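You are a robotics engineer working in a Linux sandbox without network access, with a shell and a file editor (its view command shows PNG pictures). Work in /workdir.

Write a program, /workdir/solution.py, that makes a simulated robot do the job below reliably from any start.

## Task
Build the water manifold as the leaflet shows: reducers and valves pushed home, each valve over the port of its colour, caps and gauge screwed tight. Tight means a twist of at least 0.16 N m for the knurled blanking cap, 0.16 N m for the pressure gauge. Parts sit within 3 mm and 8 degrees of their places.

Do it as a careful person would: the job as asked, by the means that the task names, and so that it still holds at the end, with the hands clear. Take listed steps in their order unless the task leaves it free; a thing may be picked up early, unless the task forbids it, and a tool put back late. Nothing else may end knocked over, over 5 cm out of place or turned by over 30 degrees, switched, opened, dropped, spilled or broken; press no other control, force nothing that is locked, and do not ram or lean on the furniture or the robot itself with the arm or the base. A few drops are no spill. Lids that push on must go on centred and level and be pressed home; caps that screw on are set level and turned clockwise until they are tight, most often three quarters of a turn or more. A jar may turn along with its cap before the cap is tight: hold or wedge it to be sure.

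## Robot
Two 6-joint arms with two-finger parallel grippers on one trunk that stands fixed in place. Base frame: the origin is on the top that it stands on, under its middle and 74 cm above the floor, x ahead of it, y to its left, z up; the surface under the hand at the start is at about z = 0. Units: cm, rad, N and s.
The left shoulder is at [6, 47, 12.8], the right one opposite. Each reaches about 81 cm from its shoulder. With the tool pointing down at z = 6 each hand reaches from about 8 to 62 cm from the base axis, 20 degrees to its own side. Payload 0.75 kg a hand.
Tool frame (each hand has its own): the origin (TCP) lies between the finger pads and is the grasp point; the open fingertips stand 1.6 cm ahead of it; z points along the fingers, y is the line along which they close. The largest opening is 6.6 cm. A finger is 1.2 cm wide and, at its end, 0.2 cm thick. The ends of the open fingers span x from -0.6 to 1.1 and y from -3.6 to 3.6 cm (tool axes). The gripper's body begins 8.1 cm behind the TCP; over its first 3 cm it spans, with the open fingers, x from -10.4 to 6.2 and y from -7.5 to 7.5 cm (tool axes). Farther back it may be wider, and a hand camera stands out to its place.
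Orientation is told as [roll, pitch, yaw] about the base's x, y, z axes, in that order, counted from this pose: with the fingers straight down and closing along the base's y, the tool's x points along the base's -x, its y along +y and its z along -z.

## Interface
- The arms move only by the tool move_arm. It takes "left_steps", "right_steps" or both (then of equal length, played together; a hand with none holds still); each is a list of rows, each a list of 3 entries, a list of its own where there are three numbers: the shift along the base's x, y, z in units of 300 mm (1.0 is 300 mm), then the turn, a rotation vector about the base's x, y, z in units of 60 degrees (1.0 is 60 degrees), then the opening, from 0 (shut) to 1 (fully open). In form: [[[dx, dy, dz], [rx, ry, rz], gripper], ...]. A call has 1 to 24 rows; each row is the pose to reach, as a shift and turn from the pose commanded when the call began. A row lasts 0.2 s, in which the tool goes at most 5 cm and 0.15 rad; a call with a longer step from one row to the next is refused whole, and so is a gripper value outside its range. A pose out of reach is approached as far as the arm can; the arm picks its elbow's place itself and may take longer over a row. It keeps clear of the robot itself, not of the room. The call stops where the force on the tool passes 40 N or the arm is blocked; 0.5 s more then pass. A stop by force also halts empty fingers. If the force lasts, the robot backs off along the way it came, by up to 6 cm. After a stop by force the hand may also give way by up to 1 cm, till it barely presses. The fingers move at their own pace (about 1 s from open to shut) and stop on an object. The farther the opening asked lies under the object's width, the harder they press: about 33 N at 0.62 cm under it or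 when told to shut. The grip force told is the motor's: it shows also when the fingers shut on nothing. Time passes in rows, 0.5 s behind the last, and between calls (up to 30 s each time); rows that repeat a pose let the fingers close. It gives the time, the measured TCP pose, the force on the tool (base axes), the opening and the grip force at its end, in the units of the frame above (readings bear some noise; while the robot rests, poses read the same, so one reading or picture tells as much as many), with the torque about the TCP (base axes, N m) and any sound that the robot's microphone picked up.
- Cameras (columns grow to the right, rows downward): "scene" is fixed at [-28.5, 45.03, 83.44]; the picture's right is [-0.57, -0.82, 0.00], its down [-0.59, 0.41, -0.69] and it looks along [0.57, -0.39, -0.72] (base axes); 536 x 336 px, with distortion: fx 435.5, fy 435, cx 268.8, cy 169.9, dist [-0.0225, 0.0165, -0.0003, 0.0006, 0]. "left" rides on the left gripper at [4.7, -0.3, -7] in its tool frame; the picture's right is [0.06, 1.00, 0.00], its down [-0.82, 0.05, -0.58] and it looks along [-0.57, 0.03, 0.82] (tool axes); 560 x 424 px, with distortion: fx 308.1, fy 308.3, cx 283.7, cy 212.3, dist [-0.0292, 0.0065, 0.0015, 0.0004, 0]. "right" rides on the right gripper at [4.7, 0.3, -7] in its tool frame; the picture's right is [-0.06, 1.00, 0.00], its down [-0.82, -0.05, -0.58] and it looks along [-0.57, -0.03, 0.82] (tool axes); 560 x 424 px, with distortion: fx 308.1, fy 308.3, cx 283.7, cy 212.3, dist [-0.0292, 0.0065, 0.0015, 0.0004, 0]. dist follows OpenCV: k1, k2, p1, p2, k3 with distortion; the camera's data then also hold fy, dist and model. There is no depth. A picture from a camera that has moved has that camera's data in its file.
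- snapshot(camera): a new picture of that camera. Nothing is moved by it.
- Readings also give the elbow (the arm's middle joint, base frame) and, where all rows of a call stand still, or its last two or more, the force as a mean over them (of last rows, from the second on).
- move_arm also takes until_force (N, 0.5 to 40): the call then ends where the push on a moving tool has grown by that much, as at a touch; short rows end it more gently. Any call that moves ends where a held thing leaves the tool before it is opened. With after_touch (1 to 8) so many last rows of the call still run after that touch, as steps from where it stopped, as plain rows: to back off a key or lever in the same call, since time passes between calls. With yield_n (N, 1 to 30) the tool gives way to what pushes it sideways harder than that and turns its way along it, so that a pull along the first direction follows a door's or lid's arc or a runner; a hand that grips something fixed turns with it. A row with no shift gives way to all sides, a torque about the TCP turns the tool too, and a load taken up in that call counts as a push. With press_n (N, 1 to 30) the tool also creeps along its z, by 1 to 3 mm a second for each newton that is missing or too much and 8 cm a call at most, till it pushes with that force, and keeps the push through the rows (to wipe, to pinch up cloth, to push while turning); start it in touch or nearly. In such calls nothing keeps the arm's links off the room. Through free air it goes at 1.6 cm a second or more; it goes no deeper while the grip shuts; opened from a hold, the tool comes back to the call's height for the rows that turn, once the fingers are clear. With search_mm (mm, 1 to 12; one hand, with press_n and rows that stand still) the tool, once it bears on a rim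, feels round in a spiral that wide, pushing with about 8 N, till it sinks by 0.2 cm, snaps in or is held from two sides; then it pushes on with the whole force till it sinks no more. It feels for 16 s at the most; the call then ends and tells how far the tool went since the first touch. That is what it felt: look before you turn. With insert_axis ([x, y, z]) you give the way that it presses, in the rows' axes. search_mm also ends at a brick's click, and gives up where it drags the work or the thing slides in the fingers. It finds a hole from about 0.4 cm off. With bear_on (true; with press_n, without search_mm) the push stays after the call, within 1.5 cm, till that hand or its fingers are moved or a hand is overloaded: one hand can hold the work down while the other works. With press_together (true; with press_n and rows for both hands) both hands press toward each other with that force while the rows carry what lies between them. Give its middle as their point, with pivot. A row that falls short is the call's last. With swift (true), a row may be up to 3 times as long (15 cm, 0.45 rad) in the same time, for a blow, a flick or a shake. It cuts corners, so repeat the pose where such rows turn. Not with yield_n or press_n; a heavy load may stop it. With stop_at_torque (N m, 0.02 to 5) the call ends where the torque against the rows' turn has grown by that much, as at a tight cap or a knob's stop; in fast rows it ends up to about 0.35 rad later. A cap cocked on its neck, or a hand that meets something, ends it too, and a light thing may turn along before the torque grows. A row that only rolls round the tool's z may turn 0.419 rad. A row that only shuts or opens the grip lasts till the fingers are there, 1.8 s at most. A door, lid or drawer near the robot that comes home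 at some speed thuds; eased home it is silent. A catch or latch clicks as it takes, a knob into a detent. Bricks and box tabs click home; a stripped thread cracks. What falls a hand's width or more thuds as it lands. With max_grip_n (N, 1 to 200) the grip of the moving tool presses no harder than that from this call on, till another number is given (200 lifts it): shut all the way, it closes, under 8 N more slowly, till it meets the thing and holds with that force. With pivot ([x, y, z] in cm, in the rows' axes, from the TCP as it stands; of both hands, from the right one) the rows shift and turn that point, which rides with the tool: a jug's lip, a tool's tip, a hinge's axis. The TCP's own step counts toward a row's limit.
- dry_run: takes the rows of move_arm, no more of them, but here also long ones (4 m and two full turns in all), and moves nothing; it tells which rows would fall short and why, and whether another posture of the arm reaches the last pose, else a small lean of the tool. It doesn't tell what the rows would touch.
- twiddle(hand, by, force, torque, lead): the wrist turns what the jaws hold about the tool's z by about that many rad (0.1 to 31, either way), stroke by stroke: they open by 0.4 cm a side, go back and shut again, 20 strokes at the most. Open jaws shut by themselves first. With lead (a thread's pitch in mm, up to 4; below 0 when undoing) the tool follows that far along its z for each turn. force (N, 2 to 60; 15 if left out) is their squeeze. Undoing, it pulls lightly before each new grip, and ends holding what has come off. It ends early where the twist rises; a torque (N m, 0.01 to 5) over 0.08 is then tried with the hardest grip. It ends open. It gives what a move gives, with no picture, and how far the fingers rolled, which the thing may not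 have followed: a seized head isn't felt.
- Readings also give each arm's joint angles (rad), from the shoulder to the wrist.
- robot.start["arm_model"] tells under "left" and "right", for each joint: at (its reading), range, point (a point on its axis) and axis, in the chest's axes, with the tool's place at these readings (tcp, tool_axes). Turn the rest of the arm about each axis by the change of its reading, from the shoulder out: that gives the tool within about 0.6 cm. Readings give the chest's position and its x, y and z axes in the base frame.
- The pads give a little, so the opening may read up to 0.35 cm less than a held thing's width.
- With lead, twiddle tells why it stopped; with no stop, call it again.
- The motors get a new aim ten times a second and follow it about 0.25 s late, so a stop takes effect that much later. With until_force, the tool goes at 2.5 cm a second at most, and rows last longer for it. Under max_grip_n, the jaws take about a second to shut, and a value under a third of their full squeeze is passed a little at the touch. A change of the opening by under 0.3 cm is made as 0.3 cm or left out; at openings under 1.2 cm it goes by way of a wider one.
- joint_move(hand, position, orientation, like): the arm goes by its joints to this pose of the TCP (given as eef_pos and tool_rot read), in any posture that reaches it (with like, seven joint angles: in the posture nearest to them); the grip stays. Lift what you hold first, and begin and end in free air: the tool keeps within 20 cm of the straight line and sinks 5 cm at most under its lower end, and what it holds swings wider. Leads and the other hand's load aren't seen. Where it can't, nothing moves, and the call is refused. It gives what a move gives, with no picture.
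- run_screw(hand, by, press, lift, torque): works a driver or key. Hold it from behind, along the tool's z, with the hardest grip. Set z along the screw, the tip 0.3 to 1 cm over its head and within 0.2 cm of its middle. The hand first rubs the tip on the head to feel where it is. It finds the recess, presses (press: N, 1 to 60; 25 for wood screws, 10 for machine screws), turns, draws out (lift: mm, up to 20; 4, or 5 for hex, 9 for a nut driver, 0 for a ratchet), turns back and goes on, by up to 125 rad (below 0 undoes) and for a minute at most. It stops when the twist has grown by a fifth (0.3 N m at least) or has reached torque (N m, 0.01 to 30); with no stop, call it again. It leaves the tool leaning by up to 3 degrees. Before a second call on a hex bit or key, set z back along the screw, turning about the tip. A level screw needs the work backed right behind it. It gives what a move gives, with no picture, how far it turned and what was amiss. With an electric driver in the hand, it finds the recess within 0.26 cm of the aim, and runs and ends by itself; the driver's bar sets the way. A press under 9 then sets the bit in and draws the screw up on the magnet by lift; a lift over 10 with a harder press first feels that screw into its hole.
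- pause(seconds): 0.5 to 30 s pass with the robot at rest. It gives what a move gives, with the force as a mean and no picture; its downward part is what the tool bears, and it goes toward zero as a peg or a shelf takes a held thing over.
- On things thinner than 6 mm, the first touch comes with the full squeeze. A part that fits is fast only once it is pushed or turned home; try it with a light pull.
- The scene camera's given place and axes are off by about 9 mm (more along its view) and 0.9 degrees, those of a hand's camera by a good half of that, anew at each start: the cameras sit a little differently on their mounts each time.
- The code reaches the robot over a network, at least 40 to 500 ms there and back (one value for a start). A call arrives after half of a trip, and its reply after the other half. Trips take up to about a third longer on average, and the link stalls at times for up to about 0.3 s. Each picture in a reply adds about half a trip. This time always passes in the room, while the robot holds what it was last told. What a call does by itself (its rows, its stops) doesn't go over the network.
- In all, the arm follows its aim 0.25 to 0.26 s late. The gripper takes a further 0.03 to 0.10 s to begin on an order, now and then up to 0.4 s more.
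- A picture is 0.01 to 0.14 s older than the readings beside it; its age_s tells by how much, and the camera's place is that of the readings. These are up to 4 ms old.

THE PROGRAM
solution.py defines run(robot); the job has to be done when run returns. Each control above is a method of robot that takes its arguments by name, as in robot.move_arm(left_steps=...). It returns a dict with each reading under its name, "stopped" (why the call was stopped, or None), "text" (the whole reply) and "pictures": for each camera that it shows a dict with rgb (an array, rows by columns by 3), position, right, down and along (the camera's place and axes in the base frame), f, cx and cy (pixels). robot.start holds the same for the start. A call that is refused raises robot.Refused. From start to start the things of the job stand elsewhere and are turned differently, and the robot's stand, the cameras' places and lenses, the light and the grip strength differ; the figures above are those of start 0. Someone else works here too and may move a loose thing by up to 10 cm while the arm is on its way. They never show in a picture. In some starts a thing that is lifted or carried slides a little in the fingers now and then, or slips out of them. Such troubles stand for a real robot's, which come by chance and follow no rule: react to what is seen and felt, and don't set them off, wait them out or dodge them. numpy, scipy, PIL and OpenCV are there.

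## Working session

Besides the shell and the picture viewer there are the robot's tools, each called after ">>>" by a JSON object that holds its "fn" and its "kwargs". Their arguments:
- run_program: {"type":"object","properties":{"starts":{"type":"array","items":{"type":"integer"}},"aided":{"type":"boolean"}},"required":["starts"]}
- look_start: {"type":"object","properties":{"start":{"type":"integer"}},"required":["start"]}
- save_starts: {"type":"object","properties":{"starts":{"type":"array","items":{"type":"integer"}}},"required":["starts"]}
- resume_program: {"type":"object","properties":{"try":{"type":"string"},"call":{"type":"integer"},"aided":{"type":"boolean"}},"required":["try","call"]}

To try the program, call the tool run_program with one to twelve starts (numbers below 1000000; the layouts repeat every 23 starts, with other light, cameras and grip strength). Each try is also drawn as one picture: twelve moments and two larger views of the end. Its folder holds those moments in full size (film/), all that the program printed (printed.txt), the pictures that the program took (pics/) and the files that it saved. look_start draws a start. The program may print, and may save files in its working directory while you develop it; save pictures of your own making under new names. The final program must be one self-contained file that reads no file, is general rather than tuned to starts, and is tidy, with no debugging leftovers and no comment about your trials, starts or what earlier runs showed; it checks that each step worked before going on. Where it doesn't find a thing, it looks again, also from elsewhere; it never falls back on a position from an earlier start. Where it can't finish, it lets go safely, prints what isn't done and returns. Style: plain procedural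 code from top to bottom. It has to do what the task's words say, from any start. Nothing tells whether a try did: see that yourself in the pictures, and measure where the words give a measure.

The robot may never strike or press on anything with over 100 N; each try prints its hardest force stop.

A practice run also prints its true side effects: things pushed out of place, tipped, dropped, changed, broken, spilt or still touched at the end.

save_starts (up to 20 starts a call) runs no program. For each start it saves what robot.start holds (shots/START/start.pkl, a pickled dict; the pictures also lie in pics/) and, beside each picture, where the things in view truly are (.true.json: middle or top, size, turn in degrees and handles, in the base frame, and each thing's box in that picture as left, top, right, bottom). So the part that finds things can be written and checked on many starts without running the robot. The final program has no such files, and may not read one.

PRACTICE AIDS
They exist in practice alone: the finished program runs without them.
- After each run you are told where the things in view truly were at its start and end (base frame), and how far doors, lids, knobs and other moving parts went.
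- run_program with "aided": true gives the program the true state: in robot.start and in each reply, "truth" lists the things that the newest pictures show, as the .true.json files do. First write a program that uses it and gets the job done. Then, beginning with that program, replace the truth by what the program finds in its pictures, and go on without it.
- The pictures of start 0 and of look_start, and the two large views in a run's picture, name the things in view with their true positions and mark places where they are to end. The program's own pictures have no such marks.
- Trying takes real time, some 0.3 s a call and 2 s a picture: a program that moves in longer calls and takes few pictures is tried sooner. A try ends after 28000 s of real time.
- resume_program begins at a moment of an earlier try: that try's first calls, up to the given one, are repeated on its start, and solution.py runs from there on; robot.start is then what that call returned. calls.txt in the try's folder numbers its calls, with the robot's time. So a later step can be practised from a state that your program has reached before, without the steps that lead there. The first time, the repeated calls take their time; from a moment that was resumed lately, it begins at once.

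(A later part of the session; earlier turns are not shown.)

View /workdir/tmp/a.png

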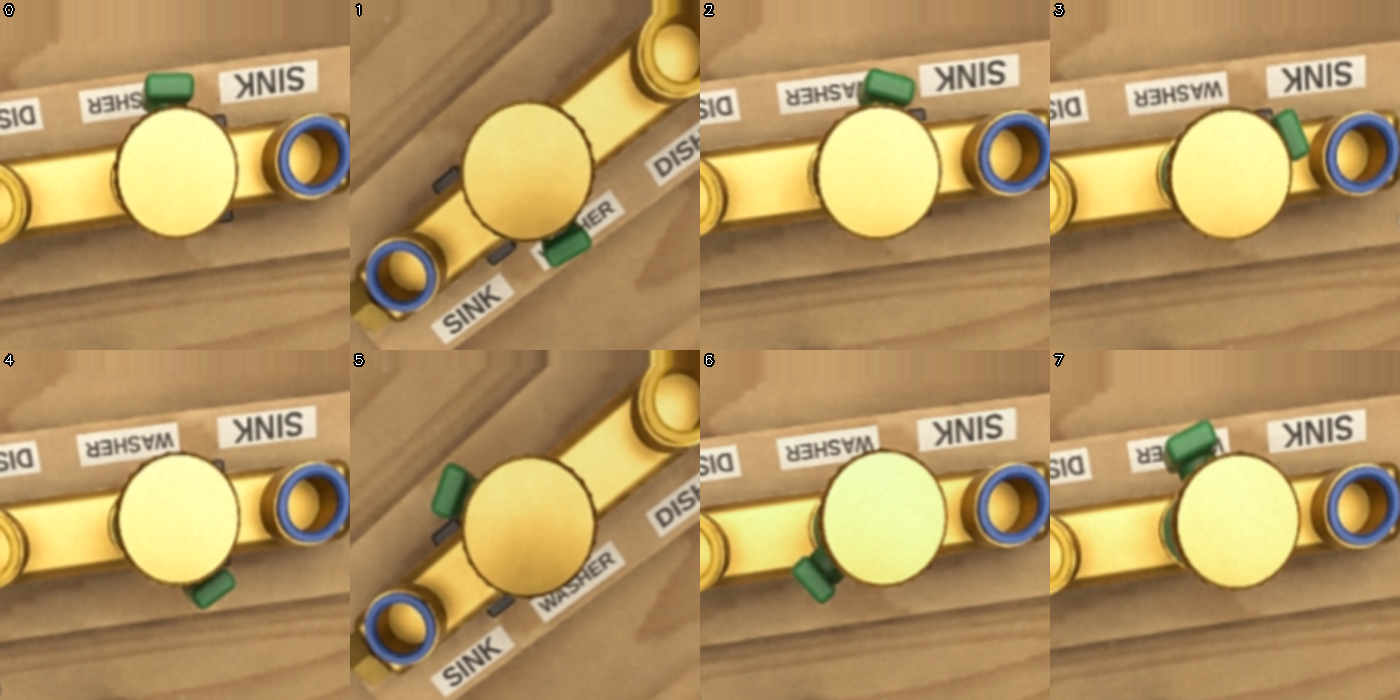

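```bash
cd /workdir && ls && ls src tmp | head -100 && wc -l src/* && cat mk.sh lg.sh g.sh
```

```text
__pycache__
g.sh
lg.sh
mk.sh
pics
runs
shots
solution.py
src
start0
tmp
src:
10_arm.py
20_camera.py
30_manifold.py
40_parts.py
50_find.py
60_clear.py
70_plan.py
75_survey.py
80_handle.py
85_mount.py
90_run.py

tmp:
40_old.txt
a.png
b.png
ba.py
ba2.py
ba3.py
c1.py
c10.py
c11.py
c12.py
c13.py
c14.py
c15.py
c2.py
c3.py
c4.py
c5.py
c6.py
c7.py
c8.py
c9.py
cal.pkl
cap.png
d.py
dev.py
e.py
e1.py
e2.py
flip.py
fr.py
fr2.py
fr3.py
g.py
gauge.png
ho.py
k1.py
kin.py
l1.txt
l2.txt
lay.py
lay2.py
lib0.py
lt.py
meas.py
meas2.py
mkworlds.py
o0.txt
o1.txt
off.py
p1.py
p2.py
p3.py
p4.py
plot.py
reducer.png
refit.py
s1.py
s2.py
s3.py
s4.py
sh1.py
sh2.py
sh3.py
sh4.py
sheet.py
t.py
tab.py
v1.txt
v2.txt
valve.png
views.py
vw.py
worlds.pkl
worlds23.pkl
x.py
zoom.py
zt.py
  253 src/10_arm.py
  169 src/20_camera.py
  119 src/30_manifold.py
  152 src/40_parts.py
  157 src/50_find.py
   89 src/60_clear.py
  142 src/70_plan.py
  102 src/75_survey.py
  184 src/80_handle.py
  265 src/85_mount.py
   77 src/90_run.py
 1709 total
#!/bin/bash
# ./mk.sh [extra files]: build solution.py from src plus extras
cd /workdir; cat src/*.py "$@" > solution.py; python -m py_compile solution.py && wc -l solution.py
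#!/bin/bash
# lg.sh RUN FROMCALL [TOCALL]: the newest stretch of a run's log
awk -v a=${2:-0} -v b=${3:-99999} '$1 ~ /^[0-9]+$/ {c=$1; if (c<last) n=0; last=c} c>=a && c<=b {L[n++]=$0} END{for(i=0;i<n;i++) print L[i]}' /workdir/runs/$1*/out.txt | sed -E 's/ +/ /g; s/\[ /[/g; s/ \]/]/g; s/the commanded pose is.*one//' | cut -c1-${W:-210}
#!/bin/bash
# g.sh RUNGLOB PATTERN: compact grep of logs
for d in /workdir/runs/$1; do echo "== ${d##*/}"; grep -h -E "$2" $d/out.txt | sed -E 's/ +/ /g; s/\[ /[/g; s/ \]/]/g; s/the commanded pose is.*one//; s/\(the readings[^)]*\)//' | sed -E "${3:-s/^//}" | cut -c1-${W:-200}; done
```

```bash
cd /workdir && cat src/00* src/10*
```

```text
import functools
import itertools

import cv2
import numpy as np
from scipy.optimize import least_squares
from scipy.spatial.transform import Rotation

# ---------------------------------------------------------------- kinematics

SIDE = {"left": 1, "right": -1}
OTHER = {"left": "right", "right": "left"}
UP = np.array([0.0, 0.0, 1.0])
TOOL_DOWN = np.diag([-1.0, 1.0, -1.0])
FLANGE = np.array([[0.0, 0.0, 1.0], [0.0, 1.0, 0.0], [-1.0, 0.0, 0.0]])
UPPER_ARM, ELBOW_OFFSET, FOREARM, HAND = 30.0, 5.955, 30.0, 19.98
JOINT_LOW = np.array([-2.9, -1.6, 0.42, -2.0, 0.25, -2.95])
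JOINT_HIGH = np.array([2.9, 1.15, 2.9, 2.0, 2.13, 2.95])
FULL_OPENING = 6.6
WAIST, SHOULDER = np.eye(6)[:2]
FRICTION = np.array([0.3, 0.0, 1.4, 0.11, 0.28, 0.04])  # N m a joint; the shoulder's grows with the arm's reach
SOFTNESS = np.radians([0.3, 0.35, 0.3, 1.6, 0.8, 3.0])  # rad per N m, within the friction
LOAD_SOFTNESS = np.radians([0.3, 0.15, 0.14, 1.6, 1.4, 3.0])  # and beyond it
SAG = np.radians([0.0, 0.0, 0.0, 0.0, 1.2, 0.0])


def turn(vector):
    return cv2.Rodrigues(np.asarray(vector, float))[0]


def turn_x(angle):
    return turn([angle, 0, 0])


def turn_y(angle):
    return turn([0, angle, 0])


def turn_z(angle):
    return turn([0, 0, angle])


def turn_vector(rot):
    return cv2.Rodrigues(np.ascontiguousarray(rot))[0].ravel()


def unit(vector):
    vector = np.asarray(vector, float)
    return vector / (np.linalg.norm(vector, axis=-1, keepdims=True) + 1e-12)


def frame(z, x):
    """Axes with this z, and with x as near to this x as can be."""
    z = unit(z)
    x = unit(x - z * np.dot(z, x))
    return np.c_[x, np.cross(z, x), z]


def chain(outer, inner):
    """The pose `inner`, which is told in the frame `outer`."""
    return outer[0] + outer[1] @ inner[0], outer[1] @ inner[1]


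def reverse(pose):
    return -pose[1].T @ pose[0], pose[1].T


def backed(pose, distance):
    """A tool pose drawn back along its fingers."""
    return pose[0] - distance * pose[1][:, 2], pose[1]


def shoulder(hand):
    return np.array([6.0, 47.0 * SIDE[hand], 12.8])


def links(hand, q):
    """Elbow, wrist, TCP, tool axes and joint axes at the six joint angles."""
    sign = -SIDE[hand]
    upper = turn_z(sign * q[0]) @ turn_y(q[1])
    elbow = shoulder(hand) + upper @ [ELBOW_OFFSET, 0, UPPER_ARM]
    fore = upper @ turn_y(q[2] - np.pi / 2)
    wrist = elbow + FOREARM * fore[:, 0]
    bent = fore @ turn_x(sign * q[3]) @ turn_y(q[4])
    rot = bent @ turn_x(sign * q[5]) @ FLANGE
    axes = np.array([sign * UP, upper[:, 1], upper[:, 1], sign * fore[:, 0], bent[:, 1], sign * bent[:, 0]])
    return elbow, wrist, wrist + HAND * rot[:, 2], rot, axes


def forward(hand, q):
    return links(hand, q)[2:4]


def inverse(hand, pos, rot):
    """Joint angles (elbow up, wrist bent down) for a pose; the arm stretches toward one that is too far."""
    sign = -SIDE[hand]
    wrist = pos - HAND * rot[:, 2] - shoulder(hand)
    upper, skew = np.hypot(ELBOW_OFFSET, UPPER_ARM), np.arctan2(ELBOW_OFFSET, UPPER_ARM)
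    bend = np.arccos(np.clip((wrist @ wrist - upper**2 - FOREARM**2) / (2 * upper * FOREARM), -1, 1))
    waist = np.arctan2(wrist[1], wrist[0])
    lift = np.arctan2(np.hypot(wrist[0], wrist[1]), wrist[2]) - skew
    lift -= np.arctan2(FOREARM * np.sin(bend), upper + FOREARM * np.cos(bend))
    m = (turn_z(waist) @ turn_y(lift + bend + skew - np.pi / 2)).T @ rot @ FLANGE.T
    return np.array([sign * waist, lift, bend + skew, sign * np.arctan2(m[1, 0], -m[2, 0]),
                     np.arccos(np.clip(m[0, 0], -1, 1)), sign * np.arctan2(m[0, 1], m[0, 2])])


def read_pose(reply, hand):
    rot = Rotation.from_euler("xyz", reply[hand + "_tool_rot"]).as_matrix() @ TOOL_DOWN
    return np.array(reply[hand + "_eef_pos"], float), rot


def joints(job, hand):
    """True joint angles: the readings plus the calibrated offsets."""
    return np.delete(job["reply"][hand + "_joint angles"], 2) + job[hand]["offset"]


def tool_pose(job, hand):
    return forward(hand, joints(job, hand))


def joints_for(hand, pos, rot):
    """Joint angles for a pose, or None where the arm can't take it with room to spare."""
    q = inverse(hand, np.asarray(pos, float), rot)
    return q if np.all(q > JOINT_LOW) and np.all(q < JOINT_HIGH) else None


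def joint_lag(job, hand):
    """How far each joint stands off its motor's aim, and how much of that friction alone can hold."""
    elbow, wrist, _, _, axes = links(hand, joints(job, hand))
    force, moment = job["reply"][hand + "_contact_force"], job["reply"][hand + "_moment"]
    levers = (wrist - [shoulder(hand), shoulder(hand), elbow]) / 100
    reach = np.hypot(*levers[0, :2])
    torque = np.r_[np.cross(axes[:3], levers) @ force, axes[3:] @ moment] - 1.75 * reach * SHOULDER
    friction = FRICTION + 5.0 * reach * SHOULDER
    held = np.clip(torque, -friction, friction)
    return SOFTNESS * held + LOAD_SOFTNESS * (torque - held), SOFTNESS * friction


# ---------------------------------------------------------------- moving


def send(job, hand, rows, **options):
    job["reply"] = job["robot"].move_arm(**{hand + "_steps": rows}, **options)
    job["heard"] += str(job["reply"].get("heard") or "")
    return job["reply"]


def row(job, hand, shift=(0, 0, 0), spin=(0, 0, 0)):
    return [[float(v) / 30 for v in shift], [float(v) / (np.pi / 3) for v in spin], job[hand]["opening"] / FULL_OPENING]


def motor_aim(job, hand):
    return joints(job, hand) - joint_lag(job, hand)[0]


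def rows_through(job, hand, aims):
    """Rows that take the motors' aim through these true joint angles."""
    offset = job[hand]["offset"] + SAG
    pos0, rot0 = forward(hand, motor_aim(job, hand) - offset)
    poses = [forward(hand, q - offset) for q in aims]
    return [row(job, hand, pos - pos0, turn_vector(rot @ rot0.T)) for pos, rot in poses]


def steps_between(hand, start, goal, stride=3.5):
    """Joint angles from start to goal, each a permitted row after the one before."""
    poses = [forward(hand, q) for q in np.linspace(start, goal, 9)]
    longest = max(max(np.linalg.norm(b[0] - a[0]) / stride, np.linalg.norm(turn_vector(b[1] @ a[1].T)) / 0.11)
                  for a, b in zip(poses, poses[1:]))
    return list(np.linspace(start, goal, int(8 * longest) + 2)[1:])


def follow(job, hand, waypoints, stride=3.5):
    """Take the motors' aim through joint-space waypoints."""
    aims, last = [], joints(job, hand)
    for q in waypoints:
        aims += steps_between(hand, last, q, stride)
        last = q
    aims.append(last)
    while aims:
        aims = steps_between(hand, motor_aim(job, hand), aims[0], 4.5) + aims[1:]
        if send(job, hand, rows_through(job, hand, aims[:24]))["stopped"]:
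            raise RuntimeError(f"the {hand} arm was stopped: {job['reply']['stopped']}")
        aims = aims[24:]


def nudge(job, hand, goal):
    """A short move in which each joint that has to turn is aimed past its friction."""
    start, (lag, band) = joints(job, hand), joint_lag(job, hand)
    lag, way = np.clip(lag, -1.3 * band, 1.3 * band), np.sign(goal - start)
    slack = np.maximum(band + way * lag, 0) * np.clip(abs(goal - start) / np.radians(0.12), 0, 1)
    follow(job, hand, [q - lag + way * slack for q in steps_between(hand, start, goal, 1.0)], 4.5)


def pose_error(hand, q, pos, rot):
    """How far the tool is off a pose: sideways counts in full, height and turn for less."""
    at, axes = forward(hand, q)
    return np.r_[(at - pos) * [1, 1, 0.5], 7 * turn_vector(axes @ rot.T)]


def easy_goal(hand, start, pos, rot, tolerance):
    """Joint angles for a pose nearby that leave the shoulder and elbow, which stick, alone where that will do."""
    goal = inverse(hand, pos, rot)
    slopes = np.array([pose_error(hand, goal + 1e-4 * step, pos, rot) for step in np.eye(6)]).T / 1e-4
    for still in ([1, 2], [1], [2]):
        free, change = np.delete(np.arange(6), still), np.zeros(6)
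        change[still] = (start - goal)[still]
        change[free] = np.linalg.lstsq(slopes[:, free], -slopes @ change, rcond=None)[0]
        if np.linalg.norm(slopes @ change) < min(0.7 * tolerance, 0.15):
            return goal + change
    return goal


def settle(job, hand, pos, rot, tolerance=0.13, tries=7):
    """Bring the tool straight to a pose nearby, to within the tolerance (cm) if it can; tells how far off it is."""
    for left in range(tries, -1, -1):
        off = np.linalg.norm(pose_error(hand, joints(job, hand), pos, rot))
        if off < tolerance or left == 0:
            return off
        nudge(job, hand, easy_goal(hand, joints(job, hand), pos, rot, tolerance))


def slide(job, hand, shift, tolerance=0.8):
    pos, rot = tool_pose(job, hand)
    return settle(job, hand, pos + shift, rot, tolerance, 3)


def relax(job, hand):
    """Stop pushing: leave each motor no more lag than its joint's friction holds."""
    lag, band = joint_lag(job, hand)
    if np.any(abs(lag) > 1.2 * band):
        follow(job, hand, [joints(job, hand) - np.clip(lag, -0.7 * band, 0.7 * band)])


def set_opening(job, hand, opening):
    job[hand]["opening"] = float(np.clip(opening, 0, FULL_OPENING))
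    return send(job, hand, [row(job, hand)])[hand + "_grip_width"]


def press(job, hand, force, rows, **options):
    return send(job, hand, [row(job, hand)] * rows, press_n=force, **options)


def roll(job, hand, angle, step, **options):
    """Turn the last joint alone, clockwise as seen from behind the tool where the angle is positive."""
    count = max(int(np.ceil(abs(angle) / step)), 1)
    axis = forward(hand, motor_aim(job, hand) - job[hand]["offset"] - SAG)[1][:, 2]
    return send(job, hand, [row(job, hand, spin=axis * angle * (k + 1) / count) for k in range(count)], **options)


def twist(job, hand):
    """The torque with which the work resists a clockwise roll."""
    return -float(np.dot(job["reply"][hand + "_moment"], tool_pose(job, hand)[1][:, 2]))cat: 'src/00*': No such file or directory
```

```bash
cd /workdir && cat src/85* src/90*
```

```text
# ---------------------------------------------------------------- mounting

STROKE = 5.5
SNUG, TIGHT = 0.12, 0.27  # N m as read; tight is well over the 0.16 that is asked, since friction shows in the reading


def upright(job, hand, foot, wound=False):
    """The tool pose that has the held part upright with its lower end at a point.

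    A valve's lever points to the labels; a wound wrist has a whole stroke before it.
    """
    name, (pos, rot) = job[hand]["holds"]["name"], job[hand]["holds"]["pose"]
    kind = kind_of(name)
    own = frame(rot[:, 2] if kind in LYING else -UP, rot[:, 0] if kind == "valve" else np.array([1.0, 0, 0]))
    tool = turn_z(job["manifold"][2] + np.pi) @ own.T
    if wound:
        tool = wound_back(hand, foot + 2 * UP, STROKE / 2)
    return foot - tool @ (pos + BOTTOM[kind] * rot[:, 2]), tool


def wound_back(hand, pos, angle):
    """The axes of an upright tool at a place, with the last joint turned back from its middle by an angle."""
    q = inverse(hand, pos, TOOL_DOWN)
    return forward(hand, np.r_[q[:5], SIDE[hand] * angle])[1]


def top_part(job, station):
    return next((part for part in job["mounted"][::-1] if part["station"] == station), None)


def known_mouth(job, station):
    """The middle of the port, stud, reducer or valve that takes the next part at a station."""
    below = top_part(job, station)
    if below:
        return below["pose"][0] + SHAPES[kind_of(below["name"])][-1][1] * below["pose"][1][:, 2]
    return on_manifold(job["manifold"], [0, STATIONS[station], STUD_TOP if station == "stud" else RING_TOP])


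def locate_mounted(view, part, kind=None):
    kind = "plugged" if part["name"] == "reducer" else kind
    return locate(view, part["name"], part["pose"], np.eye(3), [0.25, 0.25, 0.08], [0.5, 0.5, 4], kind)


def seen_mouth(job, view, station):
    """The mouth of a station as a view shows it, or None."""
    below = top_part(job, station)
    if below:
        (pos, rot), sureness = locate_mounted(view, below)
        return pos + SHAPES[kind_of(below["name"])][-1][1] * rot[:, 2] if sureness > SURE else None

    def outline(values, view):
        points, tangents, visible = manifold_outline(values, view)
        return points + values[3] * UP, tangents, visible & (np.linalg.norm((points - mouth)[:, :2], axis=1) < 13)

    mouth, start = known_mouth(job, station), np.r_[job["manifold"], 0]
    fits = [fit_outline([view], outline, start, np.array([0.3, 0.3, 0.005, 0.15]), (4, 3, 2, 2), start + [x, y, 0, 0])
            for x in (0, 0.25, -0.25) for y in (0, 0.25, -0.25)]
    values, share, met = max(fits, key=lambda fit: fit[2])
    return on_manifold(values, [0, STATIONS[station], mouth[2] + values[3]]) if share > 0.55 and met > 30 else None


def sight_mouth(job, hand, station):
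    """Look past the held part at the mouth of a station; returns where that is."""
    name, mouth = job[hand]["holds"]["name"], known_mouth(job, station)
    for aside in (3, -3, 4):
        foot = mouth + [-1, aside * SIDE[hand], 7 if name == "gauge" else 5]
        travel(job, hand, within_reach(hand, upright(job, hand, foot), mouth))
        seen = seen_mouth(job, look_at_held(job, hand), station)
        if seen is not None:
            return seen
    raise RuntimeError(f"the place for the {label(name)} isn't seen")


def enter(job, hand, station):
    """Lower the held part into or over the mouth of a station, feeling for it if need be; returns that mouth."""
    name = job[hand]["holds"]["name"]
    for _ in range(4):
        mouth = sight_mouth(job, hand, station)
        touch, rot = upright(job, hand, mouth, kind_of(name) not in LYING)
        travel(job, hand, (touch + 2.2 * UP, rot))
        settle(job, hand, touch + 0.5 * UP, rot, 0.11, 8)
        nudge(job, hand, inverse(hand, touch - 0.6 * UP, rot))
        if tool_pose(job, hand)[0][2] > touch[2] - 0.33:
            press(job, hand, 8, 6, search_mm=4)
        sunk = touch - tool_pose(job, hand)[0]
        if sunk[2] > 0.33 and np.linalg.norm(sunk[:2]) < 0.6:
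            return mouth
        relax(job, hand)
        slide(job, hand, 3 * UP)
    raise RuntimeError(f"the {label(name)} doesn't go onto its place")


def set_on(job, hand, station):
    """Set the held part into its place and start it there: push a reducer or valve in, bed a cap or gauge on its thread."""
    name = job[hand]["holds"]["name"]
    part = dict(seated_part(job, name, station), hand=hand)
    job["heard"] = ""
    part["pose"][0][:2] = enter(job, hand, station)[:2]
    job["mounted"].append(part)
    job[hand]["holds"] = None
    if kind_of(name) in LYING:
        for force in (15, 25, 30):
            if not snapped(job):
                press(job, hand, force, 9)
        withdraw(job, hand, TOP_WIDTH[kind_of(name)] + 2.1, 4)
    else:
        press(job, hand, 5, 5)
    return part


def view_from_above(job, hand, part, aside=0):
    top = part["pose"][0] + SHAPES[kind_of(part["name"])][-1][1] * UP
    set_opening(job, hand, FULL_OPENING)
    travel(job, hand, within_reach(hand, (top + [-1.5, aside * SIDE[hand], 6], TOOL_DOWN), top))
    return look(job, hand)


def check_in_place(job, hand, part):
    """Make sure by a look that a part stands at its station."""
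    for aside in (0, 2.5, -2.5):
        pose, sureness = locate_mounted(view_from_above(job, hand, part, aside), part)
        if sureness > SURE:
            part["pose"][0][:2] = pose[0][:2]
            return
    job["mounted"].pop()
    raise RuntimeError(f"the {label(part['name'])} isn't on its place")


def snapped(job):
    """Whether the part was heard to snap home, and not to pop out again since."""
    return job["heard"].rfind("snap") > job["heard"].rfind("pop")


def push_home(job, hand, part):
    """Push a reducer by its shoulder or a valve by its rim with the fingertips, till it snaps home."""
    opening, height = (1.6, 0.3) if part["name"] == "reducer" else (1.9, 2.8)
    pos = part["pose"][0] + [0.27, 0, height + 1.6]
    for step in (0.25, 0.4, 0.6, None):
        check_in_place(job, hand, part)
        if snapped(job):
            return
        if step:
            travel(job, hand, (np.r_[pos[:2], known_mouth(job, part["station"])[2] + 4], TOOL_DOWN))
            set_opening(job, hand, opening + 0.8)
            settle(job, hand, pos + 1.2 * UP, TOOL_DOWN)
            set_opening(job, hand, opening)
            press(job, hand, 28, 12)
            if not snapped(job):
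                send(job, hand, [row(job, hand, -step * k * UP) for k in range(1, 6)])
            withdraw(job, hand, opening + 1.5, 6)
    raise RuntimeError(f"the {label(part['name'])} doesn't snap home")


def take_hold(job, hand, part, wound):
    """Grip a cap or gauge on its thread anew, with the wrist turned back by an angle."""
    width = TOP_WIDTH[part["name"]]
    pos = part["pose"][0] + 1.3 * UP
    relax(job, hand)
    set_opening(job, hand, width + 1.6)
    at, rot = tool_pose(job, hand)
    if np.linalg.norm(at - pos) > 2:
        travel(job, hand, (pos + 3.5 * UP, wound_back(hand, pos, wound)))
    else:
        if at[2] < pos[2] - 0.3 or np.linalg.norm((at - pos)[:2]) > 0.4:
            settle(job, hand, pos, frame(-UP, rot[:, 0]), 0.25)
        roll(job, hand, SIDE[hand] * joints(job, hand)[5] - wound, 0.4)
    settle(job, hand, pos, wound_back(hand, pos, wound))
    if not grip(job, hand, width):
        withdraw(job, hand, width + 1.6, 4)
        check_in_place(job, hand, part)
        raise RuntimeError(f"the {hand} hand missed the {part['name']} on its thread")


def steady_twist(job, hand):
    send(job, hand, [row(job, hand)] * 5)
    return twist(job, hand)


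def turn_till_snug(job, hand):
    """Turn the gripped cap or gauge on as far as the wrist goes; tells whether it has come up against its seat."""
    for _ in range(5):
        room = STROKE / 2 + SIDE[hand] * joints(job, hand)[5]
        if room < 0.2:
            break
        if roll(job, hand, min(room, 2.75), 0.115, stop_at_torque=0.06)["stopped"]:
            roll(job, hand, 0.1, 0.05)
        if twist(job, hand) > 0.8 * SNUG and steady_twist(job, hand) > SNUG:
            return True
    return False


def push_aside(job, hand, force):
    """Turn the waist's aim alone till the tool pushes sideways with this force."""
    for _ in range(8):
        across = unit(np.cross(UP, tool_pose(job, hand)[0] - shoulder(hand)))
        missing = force + np.dot(job["reply"][hand + "_contact_force"], across)
        if abs(missing) < 1.5:
            return
        aim = motor_aim(job, hand) - SIDE[hand] * np.clip(0.007 * missing, -0.04, 0.04) * WAIST
        send(job, hand, rows_through(job, hand, [aim] * 4))


def tighten(job, hand, part):
    """Turn a snug cap or gauge on in small steps; tells whether it has got tight.

    A valve would turn along with its cap, so it is wedged on its reducer by a push from the side.
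    That push blurs the reading, which therefore has to be higher to count in the first steps.
    """
    wedged = part["name"] == "cap"
    take_hold(job, hand, part, 0.35)
    for step in range(12):
        push_aside(job, hand, wedged * (15 + 0.3 * step))
        roll(job, hand, 0.07, 0.07)
        tight = steady_twist(job, hand) > TIGHT + 0.12 * (wedged and step < 4)
        if tight:
            break
    push_aside(job, hand, 0)
    return tight


def lever_error(job, hand, cap):
    """By what angle the lever of the valve under a cap has to be turned clockwise to point to the labels."""
    valve = seated_part(job, cap["station"], cap["station"])
    pos, rot = np.r_[cap["pose"][0][:2], SEATED["valve"]], valve["pose"][1]
    for aside in (0, 2.5, -2.5):
        view = view_from_above(job, hand, cap, aside)
        pose, sureness = locate(view, valve["name"], (pos, turn_z(-0.1) @ rot), np.eye(3), [0.25, 0.25, 0.08], [0.5, 0.5, 14], "capped")
        if sureness > SURE:
            return turn_vector(pose[1] @ rot.T)[2]
    raise RuntimeError(f"the capped {label(valve['name'])} isn't seen")


def straighten_lever(job, hand, cap):
    """Turn a valve back by its tight cap; tells whether its lever has followed and points to the labels."""
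    error = lever_error(job, hand, cap)
    for _ in range(3):
        if abs(error) < np.radians(3.5):
            return True
        take_hold(job, hand, cap, 0)
        roll(job, hand, error + np.sign(error) * 0.02, 0.05)
        withdraw(job, hand, TOP_WIDTH["cap"] + 1.6, 4)
        before, error = error, lever_error(job, hand, cap)
        if abs(error) > max(0.6 * abs(before), np.radians(3.5)):
            break
    return abs(error) < np.radians(3.5)


def screw_tight(job, hand, part):
    """Run a cap or gauge down its thread, stroke by stroke, and tighten it."""
    name = part["name"]
    for stroke in range(10):
        if job[hand]["opening"] > 0:
            take_hold(job, hand, part, STROKE / 2)
        tight = (turn_till_snug(job, hand) or stroke > 5) and tighten(job, hand, part)
        relax(job, hand)
        set_opening(job, hand, TOP_WIDTH[name] + 1.6)
        if tight:
            slide(job, hand, 4 * UP, 1.5)
            if name == "gauge":
                return check_in_place(job, hand, part)
            if straighten_lever(job, hand, part):
                return None
    raise RuntimeError(f"the {name} doesn't get tight")


# ---------------------------------------------------------------- the job


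def new_job(robot):
    unseen_bench = box([24.5, 0, 0], [12.5, 33, 8])
    job = dict(robot=robot, reply=robot.start, heard="", manifold=None, parts=[], mounted=[], done=[],
               scenery=STAND + [UNSEEN_LEAFLET, unseen_bench])
    for hand in SIDE:
        job[hand] = dict(offset=np.zeros(6), mount=np.zeros(6), gain=np.ones(3), holds=None, opening=FULL_OPENING)
    return job


def mount(job, name, station):
    """Do one step of the leaflet, or what is left of it."""
    part = top_part(job, station)
    if part is None or part["name"] != name:
        part = set_on(job, fetch(job, name, station), station)
    if kind_of(name) in LYING:
        push_home(job, part["hand"], part)
    else:
        screw_tight(job, part["hand"], part)
    job["done"].append((name, station))


def back_off(job):
    """After a mishap: take the hands off the work, and forget a part that is no longer held."""
    for hand in SIDE:
        relax(job, hand)
        if job[hand]["holds"] and job["reply"][hand + "_grip_width"] < 0.8:
            job[hand]["holds"] = None
        if not job[hand]["holds"] and job[hand]["opening"] == 0:
            set_opening(job, hand, job["reply"][hand + "_grip_width"] + 1.6)
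        if clearance(surroundings(job), present_balls(job, hand, joints(job, hand))) < 2:
            slide(job, hand, -5 * tool_pose(job, hand)[1][:, 2], 1.5)


def persist(job, step, *arguments):
    """Carry out a step, and take it up again after each mishap, a few times over."""
    for attempt in range(6):
        try:
            if attempt:
                back_off(job)
                if not any(job[hand]["holds"] for hand in SIDE) and job["manifold"] is not None:
                    look_round(job, LOOKOUT_SHIFTS[attempt % len(LOOKOUT_SHIFTS)])
            return step(job, *arguments)
        except (RuntimeError, job["robot"].Refused) as mishap:
            print("mishap:", mishap)
    raise RuntimeError("too many mishaps in one step")


def let_go(job):
    """Put down what is still held, and take both hands away."""
    for hand in SIDE:
        if job[hand]["holds"]:
            put_down(job, hand, [])
    for hand in SIDE:
        park(job, hand)


def run(robot):
    job = new_job(robot)
    try:
        persist(job, first_survey)
        persist(job, clear_the_way)
        for name, station in STEPS:
            persist(job, mount, name, station)
    except RuntimeError as trouble:
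        print("giving up:", trouble)
    try:
        back_off(job)
        persist(job, let_go)
    except (RuntimeError, robot.Refused) as trouble:
        print("the hands aren't clear:", trouble)
    undone = [f"{label(name)} ({station})" for name, station in STEPS if (name, station) not in job["done"]]
    print("not done: " + ", ".join(undone) if undone else "the manifold is built")
```

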